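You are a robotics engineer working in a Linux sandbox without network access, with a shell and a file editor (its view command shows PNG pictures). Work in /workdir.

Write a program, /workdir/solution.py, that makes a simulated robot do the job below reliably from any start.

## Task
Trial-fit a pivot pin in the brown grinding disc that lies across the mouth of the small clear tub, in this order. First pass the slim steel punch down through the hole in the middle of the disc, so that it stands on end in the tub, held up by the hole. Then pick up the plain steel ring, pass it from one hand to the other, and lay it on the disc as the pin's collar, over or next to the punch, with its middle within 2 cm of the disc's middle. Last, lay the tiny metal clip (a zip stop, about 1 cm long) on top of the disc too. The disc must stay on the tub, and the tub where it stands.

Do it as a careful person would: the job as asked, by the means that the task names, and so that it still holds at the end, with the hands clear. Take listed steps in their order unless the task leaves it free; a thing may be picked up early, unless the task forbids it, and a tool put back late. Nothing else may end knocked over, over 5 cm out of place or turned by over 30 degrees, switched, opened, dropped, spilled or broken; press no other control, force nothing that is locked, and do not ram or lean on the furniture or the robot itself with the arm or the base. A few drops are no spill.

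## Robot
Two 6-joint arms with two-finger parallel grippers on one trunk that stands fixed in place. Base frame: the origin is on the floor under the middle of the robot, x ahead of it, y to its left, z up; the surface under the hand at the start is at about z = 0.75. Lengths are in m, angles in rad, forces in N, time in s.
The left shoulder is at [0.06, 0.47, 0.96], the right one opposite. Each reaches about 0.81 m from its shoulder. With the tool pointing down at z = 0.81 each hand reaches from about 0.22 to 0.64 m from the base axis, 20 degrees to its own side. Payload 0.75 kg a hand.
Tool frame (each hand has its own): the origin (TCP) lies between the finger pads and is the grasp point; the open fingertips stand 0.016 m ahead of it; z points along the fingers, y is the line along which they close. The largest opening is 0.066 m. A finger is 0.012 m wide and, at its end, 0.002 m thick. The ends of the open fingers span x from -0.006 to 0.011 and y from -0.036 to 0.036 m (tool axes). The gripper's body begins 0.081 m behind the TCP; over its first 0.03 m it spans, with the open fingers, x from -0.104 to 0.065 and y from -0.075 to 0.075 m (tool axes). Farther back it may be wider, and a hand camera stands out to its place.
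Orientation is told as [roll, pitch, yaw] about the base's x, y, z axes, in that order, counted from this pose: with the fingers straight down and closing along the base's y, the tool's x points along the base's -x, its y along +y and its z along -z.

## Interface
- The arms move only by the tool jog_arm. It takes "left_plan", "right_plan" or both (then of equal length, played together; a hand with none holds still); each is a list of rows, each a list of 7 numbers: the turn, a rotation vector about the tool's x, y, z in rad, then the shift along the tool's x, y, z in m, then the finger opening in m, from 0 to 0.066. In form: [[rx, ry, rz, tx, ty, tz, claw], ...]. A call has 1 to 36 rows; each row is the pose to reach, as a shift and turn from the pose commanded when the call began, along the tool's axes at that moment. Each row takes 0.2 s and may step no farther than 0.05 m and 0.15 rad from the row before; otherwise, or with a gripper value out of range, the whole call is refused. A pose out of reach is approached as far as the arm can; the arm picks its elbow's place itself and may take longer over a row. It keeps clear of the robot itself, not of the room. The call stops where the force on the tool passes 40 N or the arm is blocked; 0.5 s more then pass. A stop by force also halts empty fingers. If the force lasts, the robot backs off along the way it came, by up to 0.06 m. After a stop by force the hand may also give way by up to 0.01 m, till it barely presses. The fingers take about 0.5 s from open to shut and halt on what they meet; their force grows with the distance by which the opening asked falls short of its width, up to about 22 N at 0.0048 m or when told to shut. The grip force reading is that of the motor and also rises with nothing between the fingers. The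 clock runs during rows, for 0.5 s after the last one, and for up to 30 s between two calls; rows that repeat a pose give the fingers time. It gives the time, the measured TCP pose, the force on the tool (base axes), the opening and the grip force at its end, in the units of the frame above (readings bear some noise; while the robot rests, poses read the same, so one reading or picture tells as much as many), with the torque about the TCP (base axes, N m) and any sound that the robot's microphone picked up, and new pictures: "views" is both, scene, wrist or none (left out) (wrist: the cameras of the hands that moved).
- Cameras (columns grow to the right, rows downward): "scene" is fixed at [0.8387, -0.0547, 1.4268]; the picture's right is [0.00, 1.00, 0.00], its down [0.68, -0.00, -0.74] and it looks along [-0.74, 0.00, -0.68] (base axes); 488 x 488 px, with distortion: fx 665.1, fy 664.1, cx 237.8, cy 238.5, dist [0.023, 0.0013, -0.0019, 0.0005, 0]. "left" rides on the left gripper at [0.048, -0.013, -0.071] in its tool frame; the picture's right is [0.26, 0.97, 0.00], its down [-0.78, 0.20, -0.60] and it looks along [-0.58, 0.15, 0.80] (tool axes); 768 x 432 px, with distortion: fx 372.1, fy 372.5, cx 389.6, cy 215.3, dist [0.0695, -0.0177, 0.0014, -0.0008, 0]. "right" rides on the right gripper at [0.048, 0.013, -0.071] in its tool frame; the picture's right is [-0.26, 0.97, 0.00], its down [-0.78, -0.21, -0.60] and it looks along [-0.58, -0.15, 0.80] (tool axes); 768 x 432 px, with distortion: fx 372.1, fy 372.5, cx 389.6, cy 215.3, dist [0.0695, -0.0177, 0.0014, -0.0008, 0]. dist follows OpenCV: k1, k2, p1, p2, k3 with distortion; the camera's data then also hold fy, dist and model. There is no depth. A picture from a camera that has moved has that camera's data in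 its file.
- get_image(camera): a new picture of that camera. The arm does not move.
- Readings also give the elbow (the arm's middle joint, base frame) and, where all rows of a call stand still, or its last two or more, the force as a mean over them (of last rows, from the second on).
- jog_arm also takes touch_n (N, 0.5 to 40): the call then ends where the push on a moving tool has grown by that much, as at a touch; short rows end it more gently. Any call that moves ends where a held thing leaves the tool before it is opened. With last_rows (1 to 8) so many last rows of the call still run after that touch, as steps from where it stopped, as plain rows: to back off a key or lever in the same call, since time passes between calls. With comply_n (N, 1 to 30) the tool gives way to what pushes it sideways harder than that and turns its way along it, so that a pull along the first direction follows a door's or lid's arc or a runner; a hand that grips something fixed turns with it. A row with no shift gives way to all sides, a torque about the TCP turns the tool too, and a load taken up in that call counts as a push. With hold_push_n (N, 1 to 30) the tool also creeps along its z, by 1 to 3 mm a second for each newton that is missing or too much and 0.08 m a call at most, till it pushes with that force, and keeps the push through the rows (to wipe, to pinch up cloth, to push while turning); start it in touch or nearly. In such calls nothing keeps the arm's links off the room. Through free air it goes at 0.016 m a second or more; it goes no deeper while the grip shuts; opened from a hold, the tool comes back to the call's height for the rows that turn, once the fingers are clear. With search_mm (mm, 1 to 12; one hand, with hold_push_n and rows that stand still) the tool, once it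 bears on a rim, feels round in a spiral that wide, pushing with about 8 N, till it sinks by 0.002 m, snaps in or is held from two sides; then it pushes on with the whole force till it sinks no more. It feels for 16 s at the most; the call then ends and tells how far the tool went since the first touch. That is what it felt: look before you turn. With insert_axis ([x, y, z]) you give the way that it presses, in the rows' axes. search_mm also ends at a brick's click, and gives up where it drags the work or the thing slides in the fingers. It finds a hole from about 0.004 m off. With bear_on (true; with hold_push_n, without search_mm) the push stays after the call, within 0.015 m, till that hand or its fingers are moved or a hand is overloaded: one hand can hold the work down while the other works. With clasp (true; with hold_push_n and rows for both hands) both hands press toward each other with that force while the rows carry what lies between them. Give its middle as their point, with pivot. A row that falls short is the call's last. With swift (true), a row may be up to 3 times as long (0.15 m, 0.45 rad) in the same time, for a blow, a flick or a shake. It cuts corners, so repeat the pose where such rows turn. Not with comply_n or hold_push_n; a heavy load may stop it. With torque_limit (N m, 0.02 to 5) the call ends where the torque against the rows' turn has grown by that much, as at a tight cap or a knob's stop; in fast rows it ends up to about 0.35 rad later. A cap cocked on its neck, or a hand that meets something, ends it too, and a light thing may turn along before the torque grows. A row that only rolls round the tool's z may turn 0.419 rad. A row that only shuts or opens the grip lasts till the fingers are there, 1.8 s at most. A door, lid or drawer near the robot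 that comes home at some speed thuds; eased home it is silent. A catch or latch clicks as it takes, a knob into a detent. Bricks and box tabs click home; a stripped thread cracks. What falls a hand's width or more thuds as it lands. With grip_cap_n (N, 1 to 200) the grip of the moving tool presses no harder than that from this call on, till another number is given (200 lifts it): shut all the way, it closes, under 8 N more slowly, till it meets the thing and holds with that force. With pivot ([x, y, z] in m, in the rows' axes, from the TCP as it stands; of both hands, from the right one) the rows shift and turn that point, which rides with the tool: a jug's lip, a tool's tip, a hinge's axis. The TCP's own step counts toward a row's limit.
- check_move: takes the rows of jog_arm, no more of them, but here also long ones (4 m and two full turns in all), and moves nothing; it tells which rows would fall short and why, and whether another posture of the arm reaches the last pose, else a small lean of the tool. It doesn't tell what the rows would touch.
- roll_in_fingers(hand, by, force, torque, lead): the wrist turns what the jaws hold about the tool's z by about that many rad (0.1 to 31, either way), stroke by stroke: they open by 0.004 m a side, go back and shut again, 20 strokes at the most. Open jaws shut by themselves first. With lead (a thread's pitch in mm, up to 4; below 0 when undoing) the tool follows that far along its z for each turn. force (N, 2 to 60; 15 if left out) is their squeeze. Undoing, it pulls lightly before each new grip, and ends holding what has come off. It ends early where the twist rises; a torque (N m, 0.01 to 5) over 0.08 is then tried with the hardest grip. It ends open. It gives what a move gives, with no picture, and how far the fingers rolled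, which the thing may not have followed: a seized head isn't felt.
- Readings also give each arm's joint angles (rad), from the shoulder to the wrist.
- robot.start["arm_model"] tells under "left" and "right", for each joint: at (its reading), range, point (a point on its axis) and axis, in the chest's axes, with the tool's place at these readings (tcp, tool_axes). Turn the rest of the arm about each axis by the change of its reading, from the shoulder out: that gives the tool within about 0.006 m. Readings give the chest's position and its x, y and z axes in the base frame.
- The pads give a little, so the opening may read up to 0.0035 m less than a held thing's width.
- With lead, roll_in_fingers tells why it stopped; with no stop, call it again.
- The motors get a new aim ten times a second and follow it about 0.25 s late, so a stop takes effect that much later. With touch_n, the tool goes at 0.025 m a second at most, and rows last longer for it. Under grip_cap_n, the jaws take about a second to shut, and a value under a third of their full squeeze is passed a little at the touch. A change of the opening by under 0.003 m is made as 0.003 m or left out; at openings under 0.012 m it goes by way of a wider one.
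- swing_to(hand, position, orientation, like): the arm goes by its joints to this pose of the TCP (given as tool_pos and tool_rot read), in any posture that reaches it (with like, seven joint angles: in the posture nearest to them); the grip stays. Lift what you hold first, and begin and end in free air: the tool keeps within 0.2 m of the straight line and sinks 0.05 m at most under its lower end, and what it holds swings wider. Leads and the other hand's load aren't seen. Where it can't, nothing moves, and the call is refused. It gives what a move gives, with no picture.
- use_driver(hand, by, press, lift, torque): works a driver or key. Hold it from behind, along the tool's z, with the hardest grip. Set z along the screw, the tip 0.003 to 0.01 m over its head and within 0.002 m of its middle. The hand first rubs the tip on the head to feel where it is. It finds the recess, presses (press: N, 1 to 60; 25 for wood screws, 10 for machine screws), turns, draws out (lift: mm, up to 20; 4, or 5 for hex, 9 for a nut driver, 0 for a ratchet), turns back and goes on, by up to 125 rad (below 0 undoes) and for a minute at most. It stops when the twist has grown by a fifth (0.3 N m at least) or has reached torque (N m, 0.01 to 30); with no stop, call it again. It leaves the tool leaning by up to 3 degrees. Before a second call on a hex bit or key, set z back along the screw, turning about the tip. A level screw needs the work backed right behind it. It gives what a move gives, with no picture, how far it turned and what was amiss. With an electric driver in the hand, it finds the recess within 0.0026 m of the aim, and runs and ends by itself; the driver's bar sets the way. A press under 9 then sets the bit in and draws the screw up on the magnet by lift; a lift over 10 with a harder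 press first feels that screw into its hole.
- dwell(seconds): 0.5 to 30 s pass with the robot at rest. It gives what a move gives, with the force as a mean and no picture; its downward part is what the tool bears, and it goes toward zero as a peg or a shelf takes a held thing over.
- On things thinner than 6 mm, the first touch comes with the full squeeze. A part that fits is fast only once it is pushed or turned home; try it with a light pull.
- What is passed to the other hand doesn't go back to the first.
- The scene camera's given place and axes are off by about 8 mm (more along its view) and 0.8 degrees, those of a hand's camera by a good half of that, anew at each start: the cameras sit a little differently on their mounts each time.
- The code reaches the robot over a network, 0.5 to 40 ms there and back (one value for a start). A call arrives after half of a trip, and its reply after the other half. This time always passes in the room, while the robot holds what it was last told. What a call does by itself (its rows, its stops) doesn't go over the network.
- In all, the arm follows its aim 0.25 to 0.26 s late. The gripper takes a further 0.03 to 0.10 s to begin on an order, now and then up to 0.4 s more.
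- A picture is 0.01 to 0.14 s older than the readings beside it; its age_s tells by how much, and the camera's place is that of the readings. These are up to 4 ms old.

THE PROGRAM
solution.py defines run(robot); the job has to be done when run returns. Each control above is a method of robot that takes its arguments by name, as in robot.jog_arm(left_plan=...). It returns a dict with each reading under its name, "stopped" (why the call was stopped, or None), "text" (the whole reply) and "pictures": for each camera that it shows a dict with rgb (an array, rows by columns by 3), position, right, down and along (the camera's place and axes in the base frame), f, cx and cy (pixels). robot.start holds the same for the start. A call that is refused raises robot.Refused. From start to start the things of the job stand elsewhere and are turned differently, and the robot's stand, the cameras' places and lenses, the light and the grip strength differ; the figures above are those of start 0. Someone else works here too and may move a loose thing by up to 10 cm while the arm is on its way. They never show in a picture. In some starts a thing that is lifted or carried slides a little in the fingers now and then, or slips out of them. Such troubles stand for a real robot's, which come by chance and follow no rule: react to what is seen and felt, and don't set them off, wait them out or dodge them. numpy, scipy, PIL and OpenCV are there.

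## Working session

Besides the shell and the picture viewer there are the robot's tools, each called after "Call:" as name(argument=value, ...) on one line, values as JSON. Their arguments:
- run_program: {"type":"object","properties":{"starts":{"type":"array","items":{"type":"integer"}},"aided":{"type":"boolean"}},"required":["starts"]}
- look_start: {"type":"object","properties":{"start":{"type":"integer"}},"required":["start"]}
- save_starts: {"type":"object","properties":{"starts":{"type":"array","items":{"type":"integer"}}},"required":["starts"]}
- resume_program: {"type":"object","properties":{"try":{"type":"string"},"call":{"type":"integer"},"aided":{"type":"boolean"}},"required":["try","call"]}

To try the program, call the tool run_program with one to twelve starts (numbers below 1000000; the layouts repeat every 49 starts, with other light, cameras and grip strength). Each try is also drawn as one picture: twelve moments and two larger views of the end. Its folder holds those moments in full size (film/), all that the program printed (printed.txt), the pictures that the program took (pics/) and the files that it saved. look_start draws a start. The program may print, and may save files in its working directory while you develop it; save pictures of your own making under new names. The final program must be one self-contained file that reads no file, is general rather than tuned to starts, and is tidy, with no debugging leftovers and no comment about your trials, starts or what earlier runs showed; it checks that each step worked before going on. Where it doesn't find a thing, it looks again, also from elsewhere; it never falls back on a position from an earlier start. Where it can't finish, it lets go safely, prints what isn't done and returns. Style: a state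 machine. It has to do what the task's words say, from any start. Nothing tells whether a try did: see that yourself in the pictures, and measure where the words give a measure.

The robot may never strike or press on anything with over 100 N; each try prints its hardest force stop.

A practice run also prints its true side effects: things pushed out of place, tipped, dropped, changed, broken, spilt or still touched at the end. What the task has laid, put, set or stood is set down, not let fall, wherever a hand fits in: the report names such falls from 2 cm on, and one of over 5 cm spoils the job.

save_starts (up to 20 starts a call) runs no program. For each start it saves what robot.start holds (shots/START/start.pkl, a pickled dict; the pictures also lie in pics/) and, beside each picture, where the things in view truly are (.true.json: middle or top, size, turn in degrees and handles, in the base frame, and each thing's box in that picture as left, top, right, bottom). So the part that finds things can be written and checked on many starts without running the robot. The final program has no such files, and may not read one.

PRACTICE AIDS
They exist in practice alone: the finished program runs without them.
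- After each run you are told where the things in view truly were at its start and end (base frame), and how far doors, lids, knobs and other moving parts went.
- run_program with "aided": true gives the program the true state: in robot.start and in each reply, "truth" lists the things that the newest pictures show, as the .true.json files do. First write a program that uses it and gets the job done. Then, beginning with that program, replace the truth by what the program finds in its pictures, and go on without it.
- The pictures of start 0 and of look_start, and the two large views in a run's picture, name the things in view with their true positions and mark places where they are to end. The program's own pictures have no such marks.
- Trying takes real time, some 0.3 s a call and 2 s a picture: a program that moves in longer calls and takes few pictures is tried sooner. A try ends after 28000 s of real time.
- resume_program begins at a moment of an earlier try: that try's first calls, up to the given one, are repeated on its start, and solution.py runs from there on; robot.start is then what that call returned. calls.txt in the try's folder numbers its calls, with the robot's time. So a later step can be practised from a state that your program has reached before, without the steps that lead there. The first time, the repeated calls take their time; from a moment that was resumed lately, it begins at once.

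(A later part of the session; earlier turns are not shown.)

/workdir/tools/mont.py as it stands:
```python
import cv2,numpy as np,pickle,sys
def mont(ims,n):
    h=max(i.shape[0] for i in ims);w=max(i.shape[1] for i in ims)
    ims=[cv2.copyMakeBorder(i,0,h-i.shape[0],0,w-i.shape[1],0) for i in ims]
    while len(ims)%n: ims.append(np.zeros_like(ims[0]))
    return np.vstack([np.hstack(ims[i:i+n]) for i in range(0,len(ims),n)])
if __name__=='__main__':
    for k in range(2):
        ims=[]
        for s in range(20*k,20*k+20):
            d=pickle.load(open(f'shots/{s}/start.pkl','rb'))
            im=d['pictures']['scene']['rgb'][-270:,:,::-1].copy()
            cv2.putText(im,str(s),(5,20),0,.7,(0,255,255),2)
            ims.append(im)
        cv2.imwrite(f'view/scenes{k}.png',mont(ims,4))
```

```bash
cd /workdir && cat src/20_view.py src/25_shapes.py
```

```text
# --------------------------------------------------------------------------
# Pictures

def sample(image, pixels):
    """Bilinear look-up at any array of pixels; NaN outside the picture."""
    flat = np.asarray(pixels, np.float32).reshape(-1, pixels.shape[-2], 2)
    values = cv2.remap(image, flat[..., 0], flat[..., 1], cv2.INTER_LINEAR,
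                       borderMode=cv2.BORDER_CONSTANT, borderValue=(np.nan,) * 4)
    return values.reshape(pixels.shape[:-1] + image.shape[2:])


def blur(image, sigma):
    return cv2.GaussianBlur(image, (0, 0), sigma)


def finger_corners(opening, side):
    """In the tip frame: a finger's outer and two inner end corners, and two edges that run back."""
    mirror = np.array([1, side, 1])
    corners = np.array([[0.00475, 0.00165, 0.0005], [0.0049, 0.0001, 0.0002], [-0.0049, -0.0001, -0.0002]])
    edges = np.array([[0.202, 0.435, -1], [-0.362, 0.101, -1]])
    return (corners + opening / 2 * Y) * mirror, edges * mirror


def features(rgb, span):
    """Three channels: the edge direction as a doubled angle, and the green sheen of steel.

    With a `span` (pixels) the picture is taken to show the table: the sheen is measured against
    that much of it, and edges that get browner as they get darker (joints, stains) are left out.
    """
    grey = rgb.mean(-1)
    green = blur((rgb[..., 1] - rgb[..., 0]) / (grey + 0.1), 0.9)
    shade = np.array(np.gradient(blur(grey, 0.6))) / (blur(grey, 4) + 0.15)
    tint = np.array(np.gradient(green))
    down, across = np.stack([shade, 2.5 * tint], 1)
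    power = blur((down ** 2 + across ** 2).sum(0), 0.6)
    edges = blur(np.dstack([(down ** 2 - across ** 2).sum(0), -2 * (across * down).sum(0)]), 0.6)
    edges /= (power + 0.4 * blur(power, 3) + max(3 * np.median(power), 0.015 ** 2))[..., None]
    if not span:
        return np.dstack([edges, 0 * green])
    table = cv2.medianBlur(np.uint8(np.clip(128 + 600 * green, 0, 255)), span | 1)
    sheen = (green - (table.astype(np.float32) - 128) / 600) / 0.04
    steely = np.clip(1 + blur(sheen, 1.2), 0, 1)
    return np.dstack([edges * steely[..., None], np.clip(sheen, 0, 1)])


class View:
    """A picture, white-balanced on the table, and the camera that took it."""

    def __init__(self, picture, camera=None):
        axes = Rotation.from_matrix(np.array([picture[k] for k in ("right", "down", "along")]).T)
        self.pose = pose(picture["position"], axes.as_matrix()) if camera is None else camera
        self.focus = np.array([picture["f"], picture.get("fy", picture["f"])])
        self.middle = np.array([picture["cx"], picture["cy"]])
        self.distortion = np.array(picture.get("dist", np.zeros(5)), float)
        rgb = picture["rgb"].astype(np.float32)
        level = rgb.mean(-1)
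        white = np.median(rgb[level >= np.percentile(level, 65)], axis=0)
        self.rgb = rgb / np.maximum(white, 1).astype(np.float32)
        self.grey = blur(self.rgb.mean(-1), 0.8)
        self.hidden = np.zeros(level.shape, np.float32)  # NaN where fingers are in the way
        self.arm = self.q = self.opening = None

    @property
    def eye(self):
        return self.pose[:3, 3]

    def project(self, points):
        v = (np.asarray(points) - self.eye) @ self.pose[:3, :3]
        depth = np.maximum(v[..., 2], 1e-3)
        x, y = v[..., 0] / depth, v[..., 1] / depth
        k1, k2, p1, p2, k3 = self.distortion
        r = np.minimum(x * x + y * y, 2.0)
        gain = 1 + r * (k1 + r * (k2 + r * k3))
        bent = np.stack([x * gain + 2 * p1 * x * y + p2 * (r + 2 * x * x),
                         y * gain + 2 * p2 * x * y + p1 * (r + 2 * y * y)], -1)
        return bent * self.focus + self.middle

    def mask_fingers(self, tip, opening):
        mask = np.zeros(self.hidden.shape, np.uint8)
        for side in (-1, 1):
            (outer, near, far), (back_outer, back_far) = finger_corners(opening, side)
            reach = np.linspace(0, 0.09, 10)[:, None]
            outline = np.vstack([(outer + reach * back_outer)[::-1], near, far + reach * back_far])
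            cv2.fillPoly(mask, [np.int32(self.project(carry(tip, outline)))], 1)
        self.hidden[cv2.dilate(mask, np.ones((7, 7), np.uint8)) > 0] = np.nan

    def features(self, span=0):
        return features(self.rgb, span) + self.hidden[..., None]

    def plan(self, image, grid):
        """The image as it lies on a grid of points; NaN where they cannot be seen."""
        hidden = self.hidden if image.ndim == 2 else self.hidden[..., None]
        return sample(image + hidden, self.project(grid))


def level_grid(middle, half, step):
    """Points on a level square; rows run along x, columns along y."""
    span = np.arange(-round(half / step), round(half / step) + 1) * step
    return middle + span[:, None, None] * X + span[None, :, None] * Y


def edge_normals(view, points, tangents, outwards):
    pixels = view.project(points)
    along = unit(view.project(points + 1e-4 * tangents) - pixels)
    normals = along[:, ::-1] * [1, -1]
    facing = ((view.project(points + 1e-4 * outwards) - pixels) * normals).sum(1)
    return pixels, normals * np.where(facing < 0, -1, 1)[:, None]


def trace_edges(image, pixels, normals, reach, least):
    """The steepest rise along each normal: where it is, and whether it is steep enough."""
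    steps = np.arange(-reach, reach + 0.1, 0.5)
    rise = np.gradient(sample(image, pixels[:, None] + steps[:, None] * normals[:, None]), 0.5, axis=1)
    seen = np.isfinite(rise)
    rise = np.where(seen, rise, -1.0)
    rows, best = np.arange(len(rise)), np.clip(rise.argmax(1), 1, len(steps) - 2)
    before, peak, after = (rise[rows, best + k] for k in (-1, 0, 1))
    fine = np.clip(0.5 * (before - after) / np.minimum(before - 2 * peak + after, -1e-9), -1, 1)
    good = (peak > least) & seen[rows, best - 1] & seen[rows, best + 1]
    return pixels + (steps[best] + 0.5 * fine)[:, None] * normals, good


def fit_outline(view, image, frame, outline, reaches, spread, least):
    """Moves a frame until its outline (points, tangents, bright sides) lies on the image's edges.

    Returns the frame and the share of the outline that is confirmed.
    """
    twist = np.zeros(6)
    for reach in reaches:
        now = frame @ nudge(twist)
        points, tangents, outwards = outline(now)
        pixels, normals = edge_normals(view, carry(now, points), tangents @ now[:3, :3].T,
                                       outwards @ now[:3, :3].T)
        found, good = trace_edges(image, pixels, normals, reach, least)

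        def misses(x):
            return ((view.project(carry(frame @ nudge(x), points)) - found) * normals).sum(1)[good]

        twist = robust_fit(misses, spread, scale=max(0.5, reach / 6))
    return frame @ nudge(twist), np.sum(np.abs(misses(twist)) < 1.0) / len(points)


def find_fingers(views):
    """Where the camera sits in the tip frame, from views with the hand wide open, or None.

    The fingers are black and do not move in the picture, so they stay dark in all views.
    """
    view = views[-1]
    image = np.minimum(np.max([v.grey for v in views], axis=0), 0.8)
    parts = []
    for side in (-1, 1):
        (outer, near, far), (back_outer, back_far) = finger_corners(view.opening, side)
        for start, along, outward, span in ((outer, back_outer, X + side * Y, (0.002, 0.022, 14)),
                                            (near, far - near, Z, (0.15, 0.85, 10)),
                                            (far, back_far, -X, (0.002, 0.03, 14))):
            parts += [(start + s * along, unit(along), outward) for s in np.linspace(*span)]
    outline = tuple(map(np.array, zip(*parts)))
    tip = view.pose @ inverse(view.arm.camera)
    _, normals = edge_normals(view, carry(tip, outline[0]), *(a @ tip[:3, :3].T for a in outline[1:]))
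    shifts = np.mgrid[-0.018:0.0181:0.0012, -0.018:0.0181:0.0012, -0.018:0.0181:0.003].reshape(3, -1).T
    pixels, soft = view.project(carry(tip, outline[0] + shifts[:, None])), blur(image, 2)
    contrast = np.nansum(sample(soft, pixels + 3 * normals) - sample(soft, pixels - 3 * normals), axis=1)
    tip, share = fit_outline(view, image, tip @ pose(shifts[contrast.argmax()]), lambda _: outline,
                             (8, 4, 2), [0.01] * 3 + [0.008] * 3, 0.03)
    return inverse(tip) @ view.pose if share > 0.7 else None


def spot_disc(view, middle, half):
    """Roughly where a dark brown disc with a pale middle lies near a point, or None."""
    step = 0.002
    grid = level_grid(np.r_[middle[:2], DISC_TOP], half + 0.055, step)
    rgb = view.plan(blur(view.rgb, 1.0), grid)
    grey = rgb.mean(-1)
    with np.errstate(invalid="ignore"):
        brown = (grey < 0.6) & (rgb[..., 0] - rgb[..., 2] > 0.1 * (grey + 0.05))
        pale = grey > 0.45
    radius = np.linalg.norm(level_grid(np.zeros(3), 0.054, step), axis=-1)
    face, around = (radius > 0.018) & (radius < 0.039), (radius > 0.045) & (radius < 0.054)

    def share(mask, zone):
        return cv2.filter2D(mask.astype(np.float32), -1, zone / zone.sum(), borderType=cv2.BORDER_CONSTANT)

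    score = (share(brown, face) - share(pale & ~brown, face) - share(brown, around)
             - 0.3 * share(brown, radius < 0.012))
    best = np.unravel_index(score.argmax(), score.shape)
    return grid[best] if score[best] > 0.3 else None


def fit_disc(view, middle, tilt=0.1):
    """The frame of the disc's top face, fitted to its rim and its bush, or None."""
    def outline(frame):
        rim, bush = (heading(np.linspace(0, 2 * np.pi, n, endpoint=False)) for n in (110, 50))
        near = (rim * (carry(inverse(frame), view.eye) - DISC_RADIUS * rim)).sum(1) > 0
        points = np.vstack([DISC_RADIUS * rim - DISC_EDGE * near[:, None] * Z,
                            BUSH_RADIUS * bush + BUSH_RISE * Z])
        outwards = np.vstack([rim, -bush])
        return points, np.cross(outwards, Z), outwards

    scale = view.focus[0] / np.linalg.norm(middle - view.eye)
    frame, share = fit_outline(view, view.grey + view.hidden, pose(middle), outline,
                               (round(0.006 * scale) + 2, 6, 3, 2), [0.02] * 3 + [tilt, tilt, 1e-6], 0.012)
    return (frame, share) if share > 0.3 else (None, share)


# --------------------------------------------------------------------------
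# Calibration

# How far each link may be off: shift and turn in the frame of its joint, the last at the tip.
LINK_SPREAD = np.array([[0.003, 0.003, 0.003, 0.008, 0.008, 0.020],
                        [0.001, 0.001, 0.001, 0.003, 0.003, 0.020],
                        [0.001, 0.001, 0.001, 0.003, 0.003, 0.025],
                        [0.001, 0.001, 0.001, 0.003, 0.003, 0.050],
                        [0.001, 0.001, 0.001, 0.003, 0.003, 0.045],
                        [0.001, 0.001, 0.001, 0.003, 0.003, 0.070],
                        [0.004, 0.004, 0.004, 0.005, 0.005, 0.005]])


def calibrate(arms, sightings, disc, doubt=0.02):
    """Fits both arms' links, and the disc's place, to sightings of the level disc.

    A sighting is (arm, joint angles, the disc's frame in the camera's). Returns the place.
    """
    size = LINK_SPREAD.size
    spread = np.r_[np.tile(LINK_SPREAD.ravel(), len(arms)), doubt, doubt]
    noise = np.array([0.0007, 0.0007, 0.0007, 0.006, 0.006])
    x = np.zeros(len(spread))
    for done in range(9):
        errors = (x * spread)[:-2].reshape(len(arms), 7, 6)
        for arm, twists in zip(arms, errors):
            arm.real = Chain([link @ nudge(twist) for link, twist in zip(arm.design, twists)])
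        place = disc + np.r_[(x * spread)[-2:], 0]
        normal, slope = np.eye(len(x)), x.copy()
        for arm, q, seen in sightings:
            frames = arm.real.frames(q)
            found = frames[-1] @ arm.camera @ seen
            r = np.r_[found[:3, 3] - place, found[:2, 2]] / noise
            axes = frames[:, :3, :3].transpose(0, 2, 1)
            by_link = np.zeros((7, 6, 5))
            by_link[:, :3, :3] = axes
            by_link[:, 3:, :3] = np.cross(axes, (found[:3, 3] - frames[:, :3, 3])[:, None])
            by_link[:, 3:, 3:] = np.cross(axes, found[:3, 2])[..., :2]
            jac = np.zeros((len(x), 5))
            jac[arms.index(arm) * size:][:size] = by_link.reshape(size, 5)
            jac[-2:, :2] = -np.eye(2)
            jac *= spread[:, None] / noise
            weight = 1 if done < 3 else 1 / (1 + r @ r / 15)
            normal += weight * jac @ jac.T
            slope += weight * jac @ r
        x -= np.linalg.solve(normal, slope)
    return place


# --------------------------------------------------------------------------
# Finding the steel things. They mirror the room, so their brightness tells nothing.

class Shape:
    """Marks on and around a thing, in its own frame, that are matched against a picture's features.

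    A mark lies beside a point of a stroke, by its offset as seen from the camera. It weighs, for
    or against the thing, an edge that runs along the stroke and the sheen of steel.
    """

    def __init__(self, name, height, yaws, strokes):
        self.name, self.height, self.yaws = name, height, yaws
        marks = np.vstack([np.column_stack([points, np.broadcast_to(tangents, points.shape),
                                            np.broadcast_to(offset, len(points)),
                                            np.tile(weights, (len(points), 1)) / len(points) / len(offsets)])
                           for points, tangents, offsets, *weights in strokes for offset in offsets])
        self.points, self.tangents, self.offsets, self.by_edge, self.by_sheen = (
            marks[:, :3], marks[:, 3:6], marks[:, 6], marks[:, 7], marks[:, 8])

    def marks(self, frames, eye):
        axes = frames[:, :3, :3].transpose(0, 2, 1)
        points, tangents = self.points @ axes + frames[:, None, :3, 3], self.tangents @ axes
        return points + self.offsets[:, None] * unit(np.cross(tangents, points - eye)), tangents

    def scores(self, view, field, frames):
        """How well each of the frames explains the picture: about 1 at best, 0 by chance."""
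        points, tangents = self.marks(frames, view.eye)
        pixels = view.project(points)
        u, v = unit(view.project(points + 1e-4 * tangents) - pixels).transpose(2, 0, 1)
        seen = np.nan_to_num(sample(field, pixels))
        match = seen[..., 0] * (u * u - v * v) + seen[..., 1] * 2 * u * v
        return np.where(self.by_edge < 0, np.maximum(match, 0), match) @ self.by_edge + seen[..., 2] @ self.by_sheen

    def refine(self, view, field, frame, spread, count):
        """The best frame within `spread` (shifts and turns in its own axes) and its score."""
        chance, spread, best = np.random.default_rng(0), np.array(spread, float), np.zeros((1, 6))
        for shrink, keep in ((1, 12), (0.25, 6), (0.1, 3), (0.04, 1)):
            twists = best[np.arange(count) % len(best)] + chance.uniform(-1, 1, (count, 6)) * spread * shrink
            twists[:len(best)] = best
            moves = np.tile(np.eye(4), (count, 1, 1))
            moves[:, :3, 3], moves[:, :3, :3] = twists[:, :3], Rotation.from_rotvec(twists[:, 3:]).as_matrix()
            scores = self.scores(view, field, frame @ moves)
            best, count = twists[np.argsort(-scores)[:keep]], max(count // 4, 120)
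        return frame @ nudge(best[0]), scores.max()

    def candidates(self, view, middle, half, count=4):
        """The likeliest frames of the thing lying level near a point, best first, with scores."""
        step = 0.0008
        grid = level_grid(middle + self.height * Z, half + 0.04, step)
        rgb = view.plan(view.rgb, grid)
        unseen = np.isnan(rgb[..., :1])
        plan = blur(features(np.where(unseen, np.float32(1), rgb), 40), 0.7)
        plan *= 1 - cv2.dilate(np.uint8(unseen), np.ones((5, 5), np.uint8))[..., None]
        size = (fft.next_fast_len(len(plan)),) * 2
        spectrum, best, turns = fft.rfft2(plan.transpose(2, 0, 1), size), -np.ones(plan.shape[:2]), 0
        for yaw in self.yaws:
            (points,), (tangents,) = self.marks(pose(axes=turn(yaw * Z))[None], Z)
            v, u, _ = tangents.T
            kernel = np.zeros(size + (3,), np.float32)
            np.add.at(kernel, tuple(np.round(points[:, :2] / step).astype(int).T),
                      np.c_[self.by_edge * (u * u - v * v), self.by_edge * 2 * u * v, self.by_sheen])
            score = fft.irfft2((spectrum * fft.rfft2(kernel.transpose(2, 0, 1)).conj()).sum(0), size)
            score = score[:len(plan), :len(plan)]
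            turns, best = np.where(score > best, yaw, turns), np.maximum(score, best)
        found, field = [], view.features(round(0.03 * view.focus[0] / np.linalg.norm(middle - view.eye)))
        for _ in range(count):
            peak = np.unravel_index(best.argmax(), best.shape)
            best[np.linalg.norm(grid - grid[peak], axis=-1) < 0.012] = -1
            found.append(max((self.refine(view, field, pose(grid[peak], turn((turns[peak] + flip) * Z)),
                                          [0.004, 0.002, 0, 0, 0, 0.12], 400)
                              for flip in (0, np.pi)), key=lambda fit: fit[1]))
        return sorted(found, key=lambda fit: -fit[1])


def punch_shape():
    """Its x runs from the head to the tip."""
    half, clear = PUNCH_LENGTH / 2, 0.002
    along = np.linspace(-half + 0.001, half - 0.001, 32)
    axis, radius = along[:, None] * X, np.interp(along, *PUNCH_PROFILE)
    ends = np.array([-half * X, half * X])
    beyond = np.vstack([ends * stretch for stretch in (1.07, 1.15, 1.25, 1.4)])
    return Shape("punch", PUNCH_RADIUS, np.radians(np.arange(0, 180, 6)), [
        (axis, X, [radius, -radius], 0.8, 0),
        (axis, X, [0.65 * radius, -0.65 * radius], 0, 0.5),
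        (axis, X, [radius + clear, -radius - clear], -0.4, -0.4),
        (beyond, X, [-0.003, -0.001, 0.001, 0.003], -0.3, -0.3),
        (axis[-4:], X, [0.0033, -0.0033], -0.08, -0.08),
        (axis[:4], X, [0.0033, -0.0033], 0.04, 0.08),
        (ends, Y, [0], 0.08, 0)])


def ring_shape():
    """Its z is its axis."""
    outward = heading(np.linspace(0, 2 * np.pi, 36, endpoint=False))
    wire, along = RING_RADIUS * outward, np.cross(Z, outward)
    return Shape("ring", RING_WIRE, [0], [
        (wire, along, [RING_WIRE, -RING_WIRE], 1.0, 0),
        (wire, along, [0.001, -0.001], 0, 0.5),
        (wire, along, [RING_WIRE + 0.002, -RING_WIRE - 0.002], -0.4, -0.5)])


def clip_shape():
    """Its x runs along it; what shows is its flat top."""
    strokes, top = [], CLIP_HEIGHT / 2 * Z
    for along, across, length, width, weight in ((X, Y, CLIP_LENGTH, CLIP_WIDTH, 0.3),
                                                 (Y, X, CLIP_WIDTH, CLIP_LENGTH, 0.2)):
        line = np.linspace(-0.42, 0.42, 7)[:, None] * length * along + top
        for out in (across, -across):
            edge = line + width / 2 * out
            beyond = edge[[0, 0, -1, -1]] + np.array([[-0.005], [-0.003], [0.003], [0.005]]) * along
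            strokes += [(edge, along, [0], weight, 0),
                        (edge - 0.001 * out, along, [0], 0, 0.5 * weight),
                        (edge + 0.0035 * out, along, [0], -0.4 * weight, -0.4 * weight),
                        (beyond, along, [0], -0.6 * weight, -0.4 * weight)]
    return Shape("clip", CLIP_HEIGHT / 2, np.radians(np.arange(0, 180, 15)), strokes)


PUNCH, RING, CLIP = punch_shape(), ring_shape(), clip_shape()
```

```bash
cd /workdir && cat src/30_room.py src/dev.py exp/c1.py
```

```text
# --------------------------------------------------------------------------
# Keeping clear

def box_points(low, high, step):
    spans = [np.linspace(a, b, int(np.ceil((b - a) / step)) + 1) for a, b in zip(low, high)]
    points = np.stack(np.meshgrid(*spans), -1).reshape(-1, 3)
    return points[((points == low) | (points == high)).any(1)]


HAND_BODY = np.vstack([box_points([-0.045, -0.075, -0.130], [0.065, 0.075, -0.097], 0.02),
                       box_points([-0.104, -0.040, -0.150], [-0.045, 0.040, -0.097], 0.02),
                       box_points([0.030, -0.030, -0.097], [0.065, 0.030, -0.078], 0.02),
                       box_points([-0.040, -0.040, -0.260], [0.040, 0.040, -0.130], 0.04)])


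def finger_points(opening):
    """Points along the edges of both fingers, in the tip frame."""
    back = np.linspace(0, 0.09, 16)[:, None, None]
    ends = np.array([[0.005, 0.0, 0], [0.005, 0.002, 0], [-0.005, 0.0, 0], [-0.005, 0.002, 0]])
    slopes = np.array([[0.2, 0.1, -1], [0.2, 0.435, -1], [-0.36, 0.1, -1], [-0.36, 0.435, -1]])
    one = (ends + back * slopes).reshape(-1, 3) + opening / 2 * Y
    return np.vstack([one, one * [1, -1, 1]])


class Room:
    """What a hand must not run into: the table, the robot's own platform, the tub, the other hand."""

    def __init__(self, arms):
        self.arms = arms
        self.disc = None
        self.tub_top = DISC_TOP + BUSH_RISE

    def distance(self, points):
        """From each point to the nearest fixed thing other than the table."""
        platform = np.hypot(*np.maximum(points[:, [0, 2]] - PLATFORM_EDGE, 0).T)
        if self.disc is None:
            return platform
        aside = np.linalg.norm(points[:, :2] - self.disc[:2], axis=1)
        tub = np.hypot(np.maximum(aside - TUB_RADIUS, 0), np.maximum(points[:, 2] - DISC_TOP, 0))
        middle = np.hypot(np.maximum(aside - BUSH_RADIUS, 0), np.maximum(points[:, 2] - self.tub_top, 0))
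        return np.minimum(platform, np.minimum(tub, middle))

    def leeway(self, arm, tip):
        """How far a hand in transit, with what it holds, is from everything."""
        points = np.vstack([HAND_BODY, finger_points(arm.claw)] + ([] if arm.load is None else [arm.load]))
        points = carry(tip, points)
        other = self.arms[1 - self.arms.index(arm)]
        between = np.linalg.norm(points[::3, None] - other.hull()[::3], axis=-1).min() - 0.02
        clutter = points[points[:, 1] < CLUTTER_SIDE + self.disc[1], 2] - CLUTTER_TOP
        return min(self.distance(points).min(), points[:, 2].min() - TABLE, between, clutter.min(initial=1))

    def arch(self, arm, start, goal, margin):
        """The lowest arch between two postures that keeps the given leeway, or None."""
        least = min([margin] + [self.leeway(arm, arm.real.end(q)) - 0.004 for q in (start, goal)])
        for rise in (0, 0.015, 0.03, 0.05, 0.08, 0.12):
            knots, path = sweep(start, goal, 2 * rise), []
            for part, q in zip(np.linspace(0, 1, len(knots) + 1)[1:], knots):
                tip = shifted(arm.real.end(q), rise * np.sin(np.pi / 2 * min(1, 4 * part, 4 - 4 * part)) * Z)
                q = arm.real.solve(tip, q)
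                if not arm.within_limits(q, 0.06) or self.leeway(arm, tip) < least:
                    break
                path.append(q)
            else:
                return path
        return None

    def route(self, arm, goal, margin):
        """Postures that lead to the goal, if need be by way of the parking place."""
        for knots in ([arm.q, goal], [arm.q, arm.parked, goal]):
            legs = [self.arch(arm, a, b, margin) for a, b in zip(knots, knots[1:])]
            if all(legs):
                return sum(legs, [])
        raise Setback(f"no clear way for the {arm.name} arm")

    def travel(self, arm, goal, margin=0.03):
        q = arm.posture(goal)
        if q is None:
            raise Setback(f"the {arm.name} arm cannot reach that far")
        arm.follow(self.route(arm, q, margin))

    def park(self, arm):
        arm.follow(self.route(arm, arm.parked, 0.03))


import pickle as _pickle, traceback as _tb, time as _time
np.set_printoptions(suppress=True, linewidth=200, precision=2)
class Recorder:
    def __init__(s, robot):
        s._r = robot; s.start = robot.start; s.Refused = robot.Refused; s.log = []; s.truth = {}; s.marks = []
        s._truth(robot.start)
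    def _truth(s, r):
        s.last_truth = {t['name']: t for t in (r.get('truth') or [])}
        s.truth.update(s.last_truth)
    def __getattr__(s, name):
        def call(**kw):
            try: r = getattr(s._r, name)(**kw)
            except s.Refused as e:
                s.log.append((name, kw, str(e))); raise
            s.log.append((name, kw, r)); s._truth(r)
            return r
        return call
    def save(s): _pickle.dump(dict(start=s.start, log=s.log, marks=s.marks), open('log.pkl', 'wb'))
_look = Arm.look
def _marked_look(self, *a, **k):
    v = _look(self, *a, **k)
    if isinstance(self.robot, Recorder):
        self.robot.marks.append(dict(call=len(self.robot.log) - 1, arm=self.name, pose=v.pose, tip=self.tip, q=v.q, opening=v.opening,
                                     truth=dict(self.robot.last_truth), tag=getattr(self, 'tag', '')))
    return v
Arm.look = _marked_look
def mm(v): return np.round(np.asarray(v) * 1e3, 1)
def twist_text(t): return f'{mm(t[:3])} {np.round(np.degrees(t[3:]), 1)}'


def facing(arm, axes, target, away, above=0.0):
    """The hand's pose, turned as given, whose camera has the target `above` its axis."""
    camera = pose(axes=axes) @ arm.camera
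    return pose(target - carry(camera, away * unit(Z - above * Y)), axes)


def disc_outlooks(room, arm, count):
    """Turns of the hand, with distances, that show the disc from postures unlike each other."""
    chance = np.random.default_rng(0)
    outward, outlooks, postures = arm.outward(room.disc), [], []
    for _ in range(2500):
        yaw, lean, roll, away = chance.uniform([-1.3, -0.3, -2.9, 0.16], [1.3, 1.35, 2.9, 0.22])
        axes = tool_axes(outward + yaw, lean, roll)
        tip = facing(arm, axes, room.disc, away)
        q = arm.posture(tip) if (tip @ arm.camera)[2, 2] < -0.6 else None
        if q is not None and q[2] > 1.0 and abs(q[3]) < 1.9 and room.leeway(arm, tip) > 0.05:
            outlooks.append((axes, away))
            postures.append(q * [3, 3, 2, 1, 1.5, 0.6])
            if len(outlooks) == 100: break
    postures = np.array(postures)
    chosen = [np.linalg.norm(postures - postures.mean(0), axis=1).argmin()]
    while len(chosen) < count:
        chosen.append(np.linalg.norm(postures[:, None] - postures[chosen], axis=-1).min(1).argmax())
    return [outlooks[i] for i in chosen[:1] + sorted(chosen[1:], key=lambda i: postures[i, 5])]


def setup(robot, count=7, verbose=False, pin=True):
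    readings = dict(robot.start)
    arms = [Arm(robot, readings, n) for n in ('left', 'right')]
    room = Room(arms)
    for arm in arms:
        v = View(robot.start['pictures'][arm.name]); v.arm, v.opening = arm, arm.opening
        arm.anchor(arm.parked)
        arm.camera = find_fingers([v, arm.look()])
    scene = View(robot.get_image(camera='scene')['pictures']['scene'])
    room.disc = guess = spot_disc(scene, np.array([0.45, 0, 0]), 0.3)
    if pin: room.disc = guess = np.r_[robot.truth['grinding disc']['centre'][:2], DISC_TOP]
    sightings = []
    for arm in arms:
        arm.tag = 'cal'
        for axes, away in disc_outlooks(room, arm, count):
            tip = facing(arm, axes, room.disc, away)
            if arm.posture(tip) is None: continue
            room.travel(arm, tip)
            view = arm.look()
            middle = spot_disc(view, room.disc, 0.08)
            frame, share = (None, 0) if middle is None else fit_disc(view, middle)
            if frame is not None:
                sightings.append((arm, view.q, inverse(view.pose) @ frame))
                before = room.disc
                room.disc = calibrate(arms, sightings, guess, 0.0004 if pin else 0.02)
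            if verbose: print(arm.name, 'q', arm.q, 'miss', twist_text(gap(arm.tip, tip)), 'share %.2f' % share, '' if frame is None else (mm(frame[:3, 3] - before), np.degrees(frame[:2, 2])))
        room.park(arm)
    res = np.array([np.r_[(f[:3, 3] - room.disc) * 1e3, np.degrees(f[:2, 2])] for a, q, s in sightings for f in [a.real.end(q) @ a.camera @ s]])
    print('cal', len(sightings), 'rms', np.sqrt((res ** 2).mean(0)), 'disc', mm(room.disc), 'true', robot.truth.get('grinding disc', {}).get('centre'), 't', readings['time'])
    return arms, room, sightings
```

```bash
cd /workdir && cat exp/m1.py; cat tools/ld.py tools/build.sh
```

```text
def strain(arm, tip):
    """How awkward a pose is for the arm; infinite if it is out of reach."""
    q = arm.posture(tip)
    if q is None:
        return np.inf
    return (4 * max(1.2 - q[2], 0) ** 2 + 2 * max(0.6 - q[4], 0) ** 2 + 0.3 * max(abs(q[3]) - 1.2, 0) ** 2
            + 0.5 * max(abs(q[5]) - 2.2, 0) ** 2)


def table_grasp(point, yaw, lean):
    """The tip pose that has a finger corner on the table and a low point well within the pads."""
    height, slant = point[2] - TABLE, abs(lean)
    behind = height * np.tan(slant + (0.2 if lean > 0 else 0.35))
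    ahead = min(height / max(np.tan(slant), 1e-6), 0.0098 / np.cos(slant) + height * np.tan(0.27 - slant))
    forward = heading(yaw) * (1 if lean > 0 else -1)
    corner = point - height * Z - (ahead - behind) / 2 * forward
    end = pose(corner + 0.0049 * (np.cos(slant) * forward + np.sin(slant) * Z), tool_axes(yaw, lean))
    return end @ pose(-PAD_AHEAD * Z)


def near_gaps(room, tip, opening):
    """How far the fingers and the body are from what they must not touch."""
    fingers, body = carry(tip, finger_points(opening)), carry(tip, HAND_BODY)
    return room.distance(fingers).min(), min(room.distance(body).min(), body[:, 2].min() - TABLE)


def crowding(room, tip, opening):
    fingers, body = near_gaps(room, tip, opening)
    if fingers < 0.002 or body < 0.01:
        return np.inf
    return max(1 - fingers / 0.01, 0) + max(1 - body / 0.03, 0)


def best_of(options):
    cost, choice = min(options, key=lambda option: option[0], default=(np.inf, None))
    return choice if np.isfinite(cost) else None


def true_frame(robot, name):
    t = robot.truth[name]
    return pose(t['centre'], turn(np.radians(t['yaw'] + (180 if name == 'steel punch' else 0)) * Z))


def tell(robot, arm, name, label):
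    arm.tag = label
    arm.look()
    t = robot.last_truth.get(name)
    print(label, 'open', mm(arm.opening), 'F', robot_force(arm), 'tip', mm(arm.tip[:3, 3]), '' if t is None else ('in tip', mm(carry(inverse(arm.tip), t['centre'])), 'at', t['centre'], 'yaw', t.get('yaw'), 'tilt', t.get('tilt')))


def robot_force(arm): return arm.readings[arm.name + '_gripper_force']


def pick(robot, room, arm, name, tip, opening):
    hover = shifted(tip, 0.05 * Z)
    room.travel(arm, hover, 0.02)
    tell(robot, arm, name, 'hover ' + name)
    arm.grip(opening)
    arm.settle(shifted(tip, 0.008 * Z), 0.008)
    print('  low miss', twist_text(gap(shifted(tip, 0.008 * Z), arm.tip)), 'q', arm.q)
    arm.glide(shifted(tip, -0.002 * Z), 0.002, free=False)
    print('  touch miss', twist_text(gap(tip, arm.tip)), arm.readings[arm.name + '_wrist_force'])
    arm.relax()
    print('  relaxed miss', twist_text(gap(tip, arm.tip)), arm.readings[arm.name + '_wrist_force'])
    arm.grip(0, 6)
    print('  shut miss', twist_text(gap(tip, arm.tip)))
    tell(robot, arm, name, '  shut')
    held_at = arm.tip
    arm.glide(hover, 0.006, free=False)
    tell(robot, arm, name, '  lifted')
    return held_at


def do_punch(robot, room, left, right):
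    thing = true_frame(robot, 'steel punch')
    along = np.arctan2(thing[1, 0], thing[0, 0])
    point = carry(thing, [0.007 - PUNCH_LENGTH / 2, 0, 0]); point[2] = TABLE + PUNCH_RADIUS
    options = []
    for lean in np.radians([12, 16, 20, 25, 30]):
        for skew in (0, -0.2, 0.2):
            tip = table_grasp(point, along + np.pi + skew, -lean)
            options.append((strain(left, tip) + strain(left, shifted(tip, .05 * Z)) + crowding(room, tip, 0.024) + 3 * abs(skew) + abs(lean - 0.38), (tip, lean, skew)))
    choice = best_of(options)
    if choice is None: print('no punch grasp'); return
    tip, lean, skew = choice; print('punch grasp', np.degrees([lean, skew]))
    at = pick(robot, room, left, 'steel punch', tip, 0.024)
    hold = inverse(at) @ pose(thing[:3, 3], turn(skew * Z) @ thing[:3, :3]); hold[1, 3] = 0
    left.load = carry(hold, np.linspace(-.032, .032, 9)[:, None] * X)
    options = []
    for yaw in np.arange(0, 2 * np.pi, 0.1):
        upright = pose(np.r_[room.disc[:2], TABLE + 0.009 + 0.032], axes_along(heading(yaw), -Z))
        tip = upright @ inverse(hold)
        options.append((strain(left, tip) + strain(left, shifted(tip, .07 * Z)) + crowding(room, tip, 0.02), tip))
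    goal = best_of(options)
    print('insert heading', np.degrees(np.arctan2(goal[1, 2], goal[0, 2])), 'q', left.posture(goal), 'gaps', mm(near_gaps(room, goal, .02)))
    room.travel(left, shifted(goal, 0.075 * Z), 0.02)
    left.settle(shifted(goal, 0.056 * Z), 0.005)
    print('  miss', twist_text(gap(shifted(goal, 0.056 * Z), left.tip)))
    # observer
    target = carry(left.tip @ hold, [0.012, 0, 0]); side = left.tip[:3, 1]
    options = []
    chance = np.random.default_rng(1)
    for _ in range(400):
        yaw, lean, roll, away = chance.uniform([-1.6, -0.2, -1.5, 0.15], [1.0, 1.0, 1.5, 0.22])
        tip = facing(right, tool_axes(right.outward(target) + yaw, lean, roll), target, away, 0.2)
        sight = unit(target - (tip @ right.camera)[:3, 3])
        options.append((3 * (1 - abs(sight @ side)) + 3 * away, tip))
    for cost, tip in sorted(options, key=lambda o: o[0]):
        if strain(right, tip) < 0.5 and room.leeway(right, tip) > 0.025: break
    print('observer', cost, right.posture(tip))
    room.travel(right, tip, 0.02)
    tell(robot, right, 'steel punch', 'observe'); print('  expected', mm((left.tip @ hold)[:3, 3]))
    left.glide(shifted(goal, 0.04 * Z), 0.003); left.settle(shifted(goal, 0.035 * Z), 0.003)
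    tell(robot, right, 'steel punch', 'entered'); print('  expected', mm((left.tip @ hold)[:3, 3]))
    left.glide(goal, 0.003, free=False); print('  miss', twist_text(gap(goal, left.tip)))
    tell(robot, right, 'steel punch', 'down'); print('  expected', mm((left.tip @ hold)[:3, 3]))
    left.grip(0.022); left.load = None
    tell(robot, right, 'steel punch', 'released')
    room.tub_top = TABLE + 0.069
    left.glide(shifted(goal, 0.045 * Z - 0.02 * goal[:3, 2]), 0.005)
    left.grip(WIDE_OPEN)
    room.park(left)
    tell(robot, right, 'steel punch', 'standing')
    room.park(right)


def do_ring(robot, room, left, right):
    point = np.r_[robot.truth['steel ring']['centre'][:2], TABLE + RING_WIRE]
    options = []
    for lean in np.radians(np.arange(0, 40, 4)):
        for yaw in (0, -.3, .3, -.6, .6):
            tip = table_grasp(point, left.outward(point) + yaw, lean + 1e-6)
            options.append((strain(left, tip) + strain(left, shifted(tip, .05 * Z)) + crowding(room, tip, 0.04) + 2 * lean + .1 * abs(yaw), (tip, lean, yaw)))
    tip, lean, yaw = best_of(options); print('ring grasp', np.degrees([lean, yaw]))
    at = pick(robot, room, left, 'steel ring', tip, 0.04)
    hold = inverse(at) @ pose(point, tool_axes(left.outward(point) + yaw)); hold[1, 3] = 0   # ring z ~ tool z
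    # how the right hand will hold it
    options = []
    for lean in np.radians(np.arange(0, 40, 4)):
        for yaw in (0, -.3, .3):
            axes = tool_axes(right.outward(room.disc) + yaw, lean)
            ring = pose(room.disc + (BUSH_RISE + 0.007 + 0.003) * Z, tool_axes(right.outward(room.disc) + yaw))
            tip = pose(ring[:3, 3] + 0.007 * axes[:, 2], axes)
            options.append((strain(right, tip) + 2 * lean + .1 * abs(yaw), (tip, inverse(tip) @ ring, lean)))
    lay, hold2, lean = best_of(options); print('lay lean', np.degrees(lean))
    options = []
    chance = np.random.default_rng(2)
    for _ in range(600):
        x, y, z, yaw, pitch, roll = chance.uniform([.3, -.15, .87, -2.4, -.4, -np.pi], [.55, .2, .95, -.7, .4, np.pi])
        ring = pose([x, y, z], tool_axes(yaw, np.pi / 2 + pitch, roll))
        giver = ring @ inverse(hold)
        cost = strain(left, giver)
        if not np.isfinite(cost): continue
        for way in (1, -1):
            taker = ring @ pose(axes=turn(np.pi * X) @ turn(way * np.pi / 2 * Z)) @ inverse(hold2)
            back = shifted(taker, 0.05 * ring[:3, 2])
            low = min(room.leeway(left, giver), room.leeway(right, taker) + 0)
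            gaps = min(min(near_gaps(room, t, 0.04)) for t in (giver, taker, back))
            options.append((cost + strain(right, taker) + strain(right, back) + 10 * (z - .87) + (np.inf if gaps < 0.025 else 0), (giver, taker, ring)))
    giver, taker, ring = best_of(options)
    print('hand-over at', mm(ring[:3, 3]), ring[:3, 2], 'q', left.posture(giver), right.posture(taker))
    room.travel(left, giver); left.settle(giver)
    ring_now = left.tip @ hold; taker = ring_now @ inverse(ring) @ taker; normal = ring_now[:3, 2]
    room.travel(right, shifted(taker, 0.05 * normal), 0.01)
    tell(robot, right, 'steel ring', 'facing'); print('  expected', mm(ring_now[:3, 3]))
    tell(robot, left, 'steel ring', 'giver')
    right.grip(0.04)
    right.settle(shifted(taker, 0.012 * normal), 0.006)
    right.settle(taker, 0.003); print('  miss', twist_text(gap(taker, right.tip)))
    tell(robot, right, 'steel ring', 'around')
    right.relax(); left.relax(); right.grip(0, 6)
    tell(robot, right, 'steel ring', 'both')
    left.grip(0.04)
    left.glide(shifted(left.tip, -0.05 * normal), 0.006)
    tell(robot, right, 'steel ring', 'taken'); print('  hold2', mm(hold2[:3, 3]))
    left.grip(WIDE_OPEN); room.park(left)
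    p = robot.truth['steel punch']['centre']; off = np.r_[(np.array(p[:2]) - room.disc[:2]) * 1.6, 0]
    lay = shifted(lay, off)
    room.travel(right, shifted(lay, 0.045 * Z), 0.02)
    tell(robot, right, 'steel ring', 'above')
    right.settle(shifted(lay, 0.02 * Z), 0.005)
    tell(robot, right, 'steel ring', 'just above')
    right.glide(lay, 0.003, free=False); print('  miss', twist_text(gap(lay, right.tip)))
    right.grip(0.034)
    right.glide(shifted(lay, 0.06 * Z), 0.006); right.grip(WIDE_OPEN)
    tell(robot, right, 'steel ring', 'laid')


def do_clip(robot, room, right):
    thing = true_frame(robot, 'zip stop')
    along = np.arctan2(thing[1, 0], thing[0, 0])
    point = np.r_[thing[:2, 3], TABLE + 0.0018]
    options = []
    for lean in np.radians(np.arange(-32, 40, 4)):
        for quarter in range(4):
            tip = table_grasp(point, along + quarter * np.pi / 2, lean + 1e-6)
            options.append((strain(right, tip) + strain(right, shifted(tip, .05 * Z)) + crowding(room, tip, 0.022) + 2 * abs(lean) + quarter % 2, (tip, lean, quarter)))
    tip, lean, quarter = best_of(options); print('clip grasp', np.degrees(lean), quarter)
    at = pick(robot, room, right, 'zip stop', tip, 0.022)
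    hold = inverse(at) @ pose(point, thing[:3, :3]); hold[1, 3] = 0
    options = []
    for a in np.arange(0, 6.28, .5):
        for yaw in np.arange(0, 6.28, .5):
            for lean in (0, .15, .3):
                axes = turn(yaw * Z) @ at[:3, :3]
                axes = turn(-lean * np.cross(Z, heading(right.outward(room.disc)))) @ axes
                tip = pose(room.disc + 0.029 * heading(a) + 0.0050 * Z - axes @ hold[:3, 3], axes)
                options.append((strain(right, tip) + crowding(room, tip, 0.016) * 0 + 2 * lean if room.distance(carry(tip, finger_points(.016))).min() > .001 else np.inf, tip))
    lay = best_of(options)
    room.travel(right, shifted(lay, 0.045 * Z), 0.02)
    tell(robot, right, 'zip stop', 'above')
    right.settle(shifted(lay, 0.008 * Z), 0.005)
    right.glide(lay, 0.002, free=False); print('  miss', twist_text(gap(lay, right.tip)))
    right.grip(0.016)
    right.glide(shifted(lay, 0.06 * Z), 0.006); right.grip(WIDE_OPEN)
    tell(robot, right, 'zip stop', 'laid')
    room.park(right)


def survey(room, arm, away, low, high):
    cells = np.array([[x, y, TABLE] for x in np.arange(0.27, 0.70, 0.02) for y in np.arange(low, high, 0.02)])
    cells = cells[(np.linalg.norm(cells[:, :2] - arm.shoulder[:2], axis=1) < 0.7) & (room.distance(cells) > 0.01)]
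    last = arm.look() if arm.opening < 0.06 else None
    model = View(arm.robot.start['pictures'][arm.name]); model.mask_fingers(model.pose @ inverse(arm.camera), WIDE_OPEN)
    tips, covers = [], []
    for target in cells[::3]:
        tip = facing(arm, tool_axes(arm.outward(target)), target, away, 0.15)
        if strain(arm, tip) < 0.3 and room.leeway(arm, tip) > 0.025:
            model.pose = tip @ arm.camera
            ring = cells[:, None] + 0.02 * heading(np.arange(4) * np.pi / 2)
            covers.append(np.isfinite(model.plan(model.hidden, ring)).all(1) & (np.linalg.norm(cells - model.eye, axis=1) < 1.3 * away))
            tips.append(tip)
    covers, todo = np.array(covers), np.ones(len(cells), bool)
    arm.tag = 'survey'; n = 0
    while todo.mean() > 0.04 and n < 7:
        best = (covers & todo).sum(1).argmax(); todo &= ~covers[best]; n += 1
        room.travel(arm, tips[best]); arm.look()
    print('survey', arm.name, n, 'left over %.2f' % todo.mean())
    room.park(arm)


def run(robot):
    robot = Recorder(robot)
    try:
        (left, right), room, sightings = setup(robot, 6)
        survey(room, left, 0.30, 0.0, 0.36); survey(room, right, 0.25, -0.42, -0.05)
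        do_punch(robot, room, left, right)
        do_ring(robot, room, left, right)
        do_clip(robot, room, right)
        print('time', left.readings['time'])
    except Exception:
        _tb.print_exc()
    finally:
        robot.save()
import pickle,sys,os,time
sys.path.insert(0,'/workdir/tools')
from mont import mont
for f in sorted(os.listdir('/workdir/src')):
    if f[:2].isdigit(): exec(compile(open('/workdir/src/'+f).read(),'/workdir/src/'+f,'exec'))
np.set_printoptions(suppress=True,linewidth=200,precision=2)
def mm(v): return np.round(np.asarray(v)*1e3,1)
def load(d):
    L=pickle.load(open(d+'/log.pkl','rb')); out=[]
    for m in L['marks']:
        pic=L['log'][m['call']][2]['pictures'][m['arm']]
        v=View(pic,m['pose']); v.raw=pic['rgb']; v.tag=m['tag'].strip(); v.tip=m['tip']; v.opening=m['opening']; v.truth=m['truth']; v.name=m['arm']; v.call=m['call']+1
        v.mask_fingers(v.tip,v.opening); out.append(v)
    return out
def crop(v,P,half,zoom,marks=(),gain=1.):
    c=np.int32(np.round(v.project(P))); im=cv2.copyMakeBorder(v.raw[...,::-1],half+300,half+300,half+300,half+300,0); c=np.clip(c,-250,[1000,700])
    im=im[c[1]+300:c[1]+300+2*half,c[0]+300:c[0]+300+2*half]; im=cv2.resize(np.uint8(np.clip(im*gain,0,255)),None,fx=zoom,fy=zoom,interpolation=cv2.INTER_CUBIC)
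    for pts,col in marks:
        for u in v.project(pts): cv2.circle(im,tuple(np.int32(np.round(((u-c+half+.5)*zoom-.5)*16))),16,col,-1,cv2.LINE_AA,4)
    return im
#!/bin/bash
# usage: build.sh out parts...
out=$1; shift; cd /workdir; cat "$@" > $out
```

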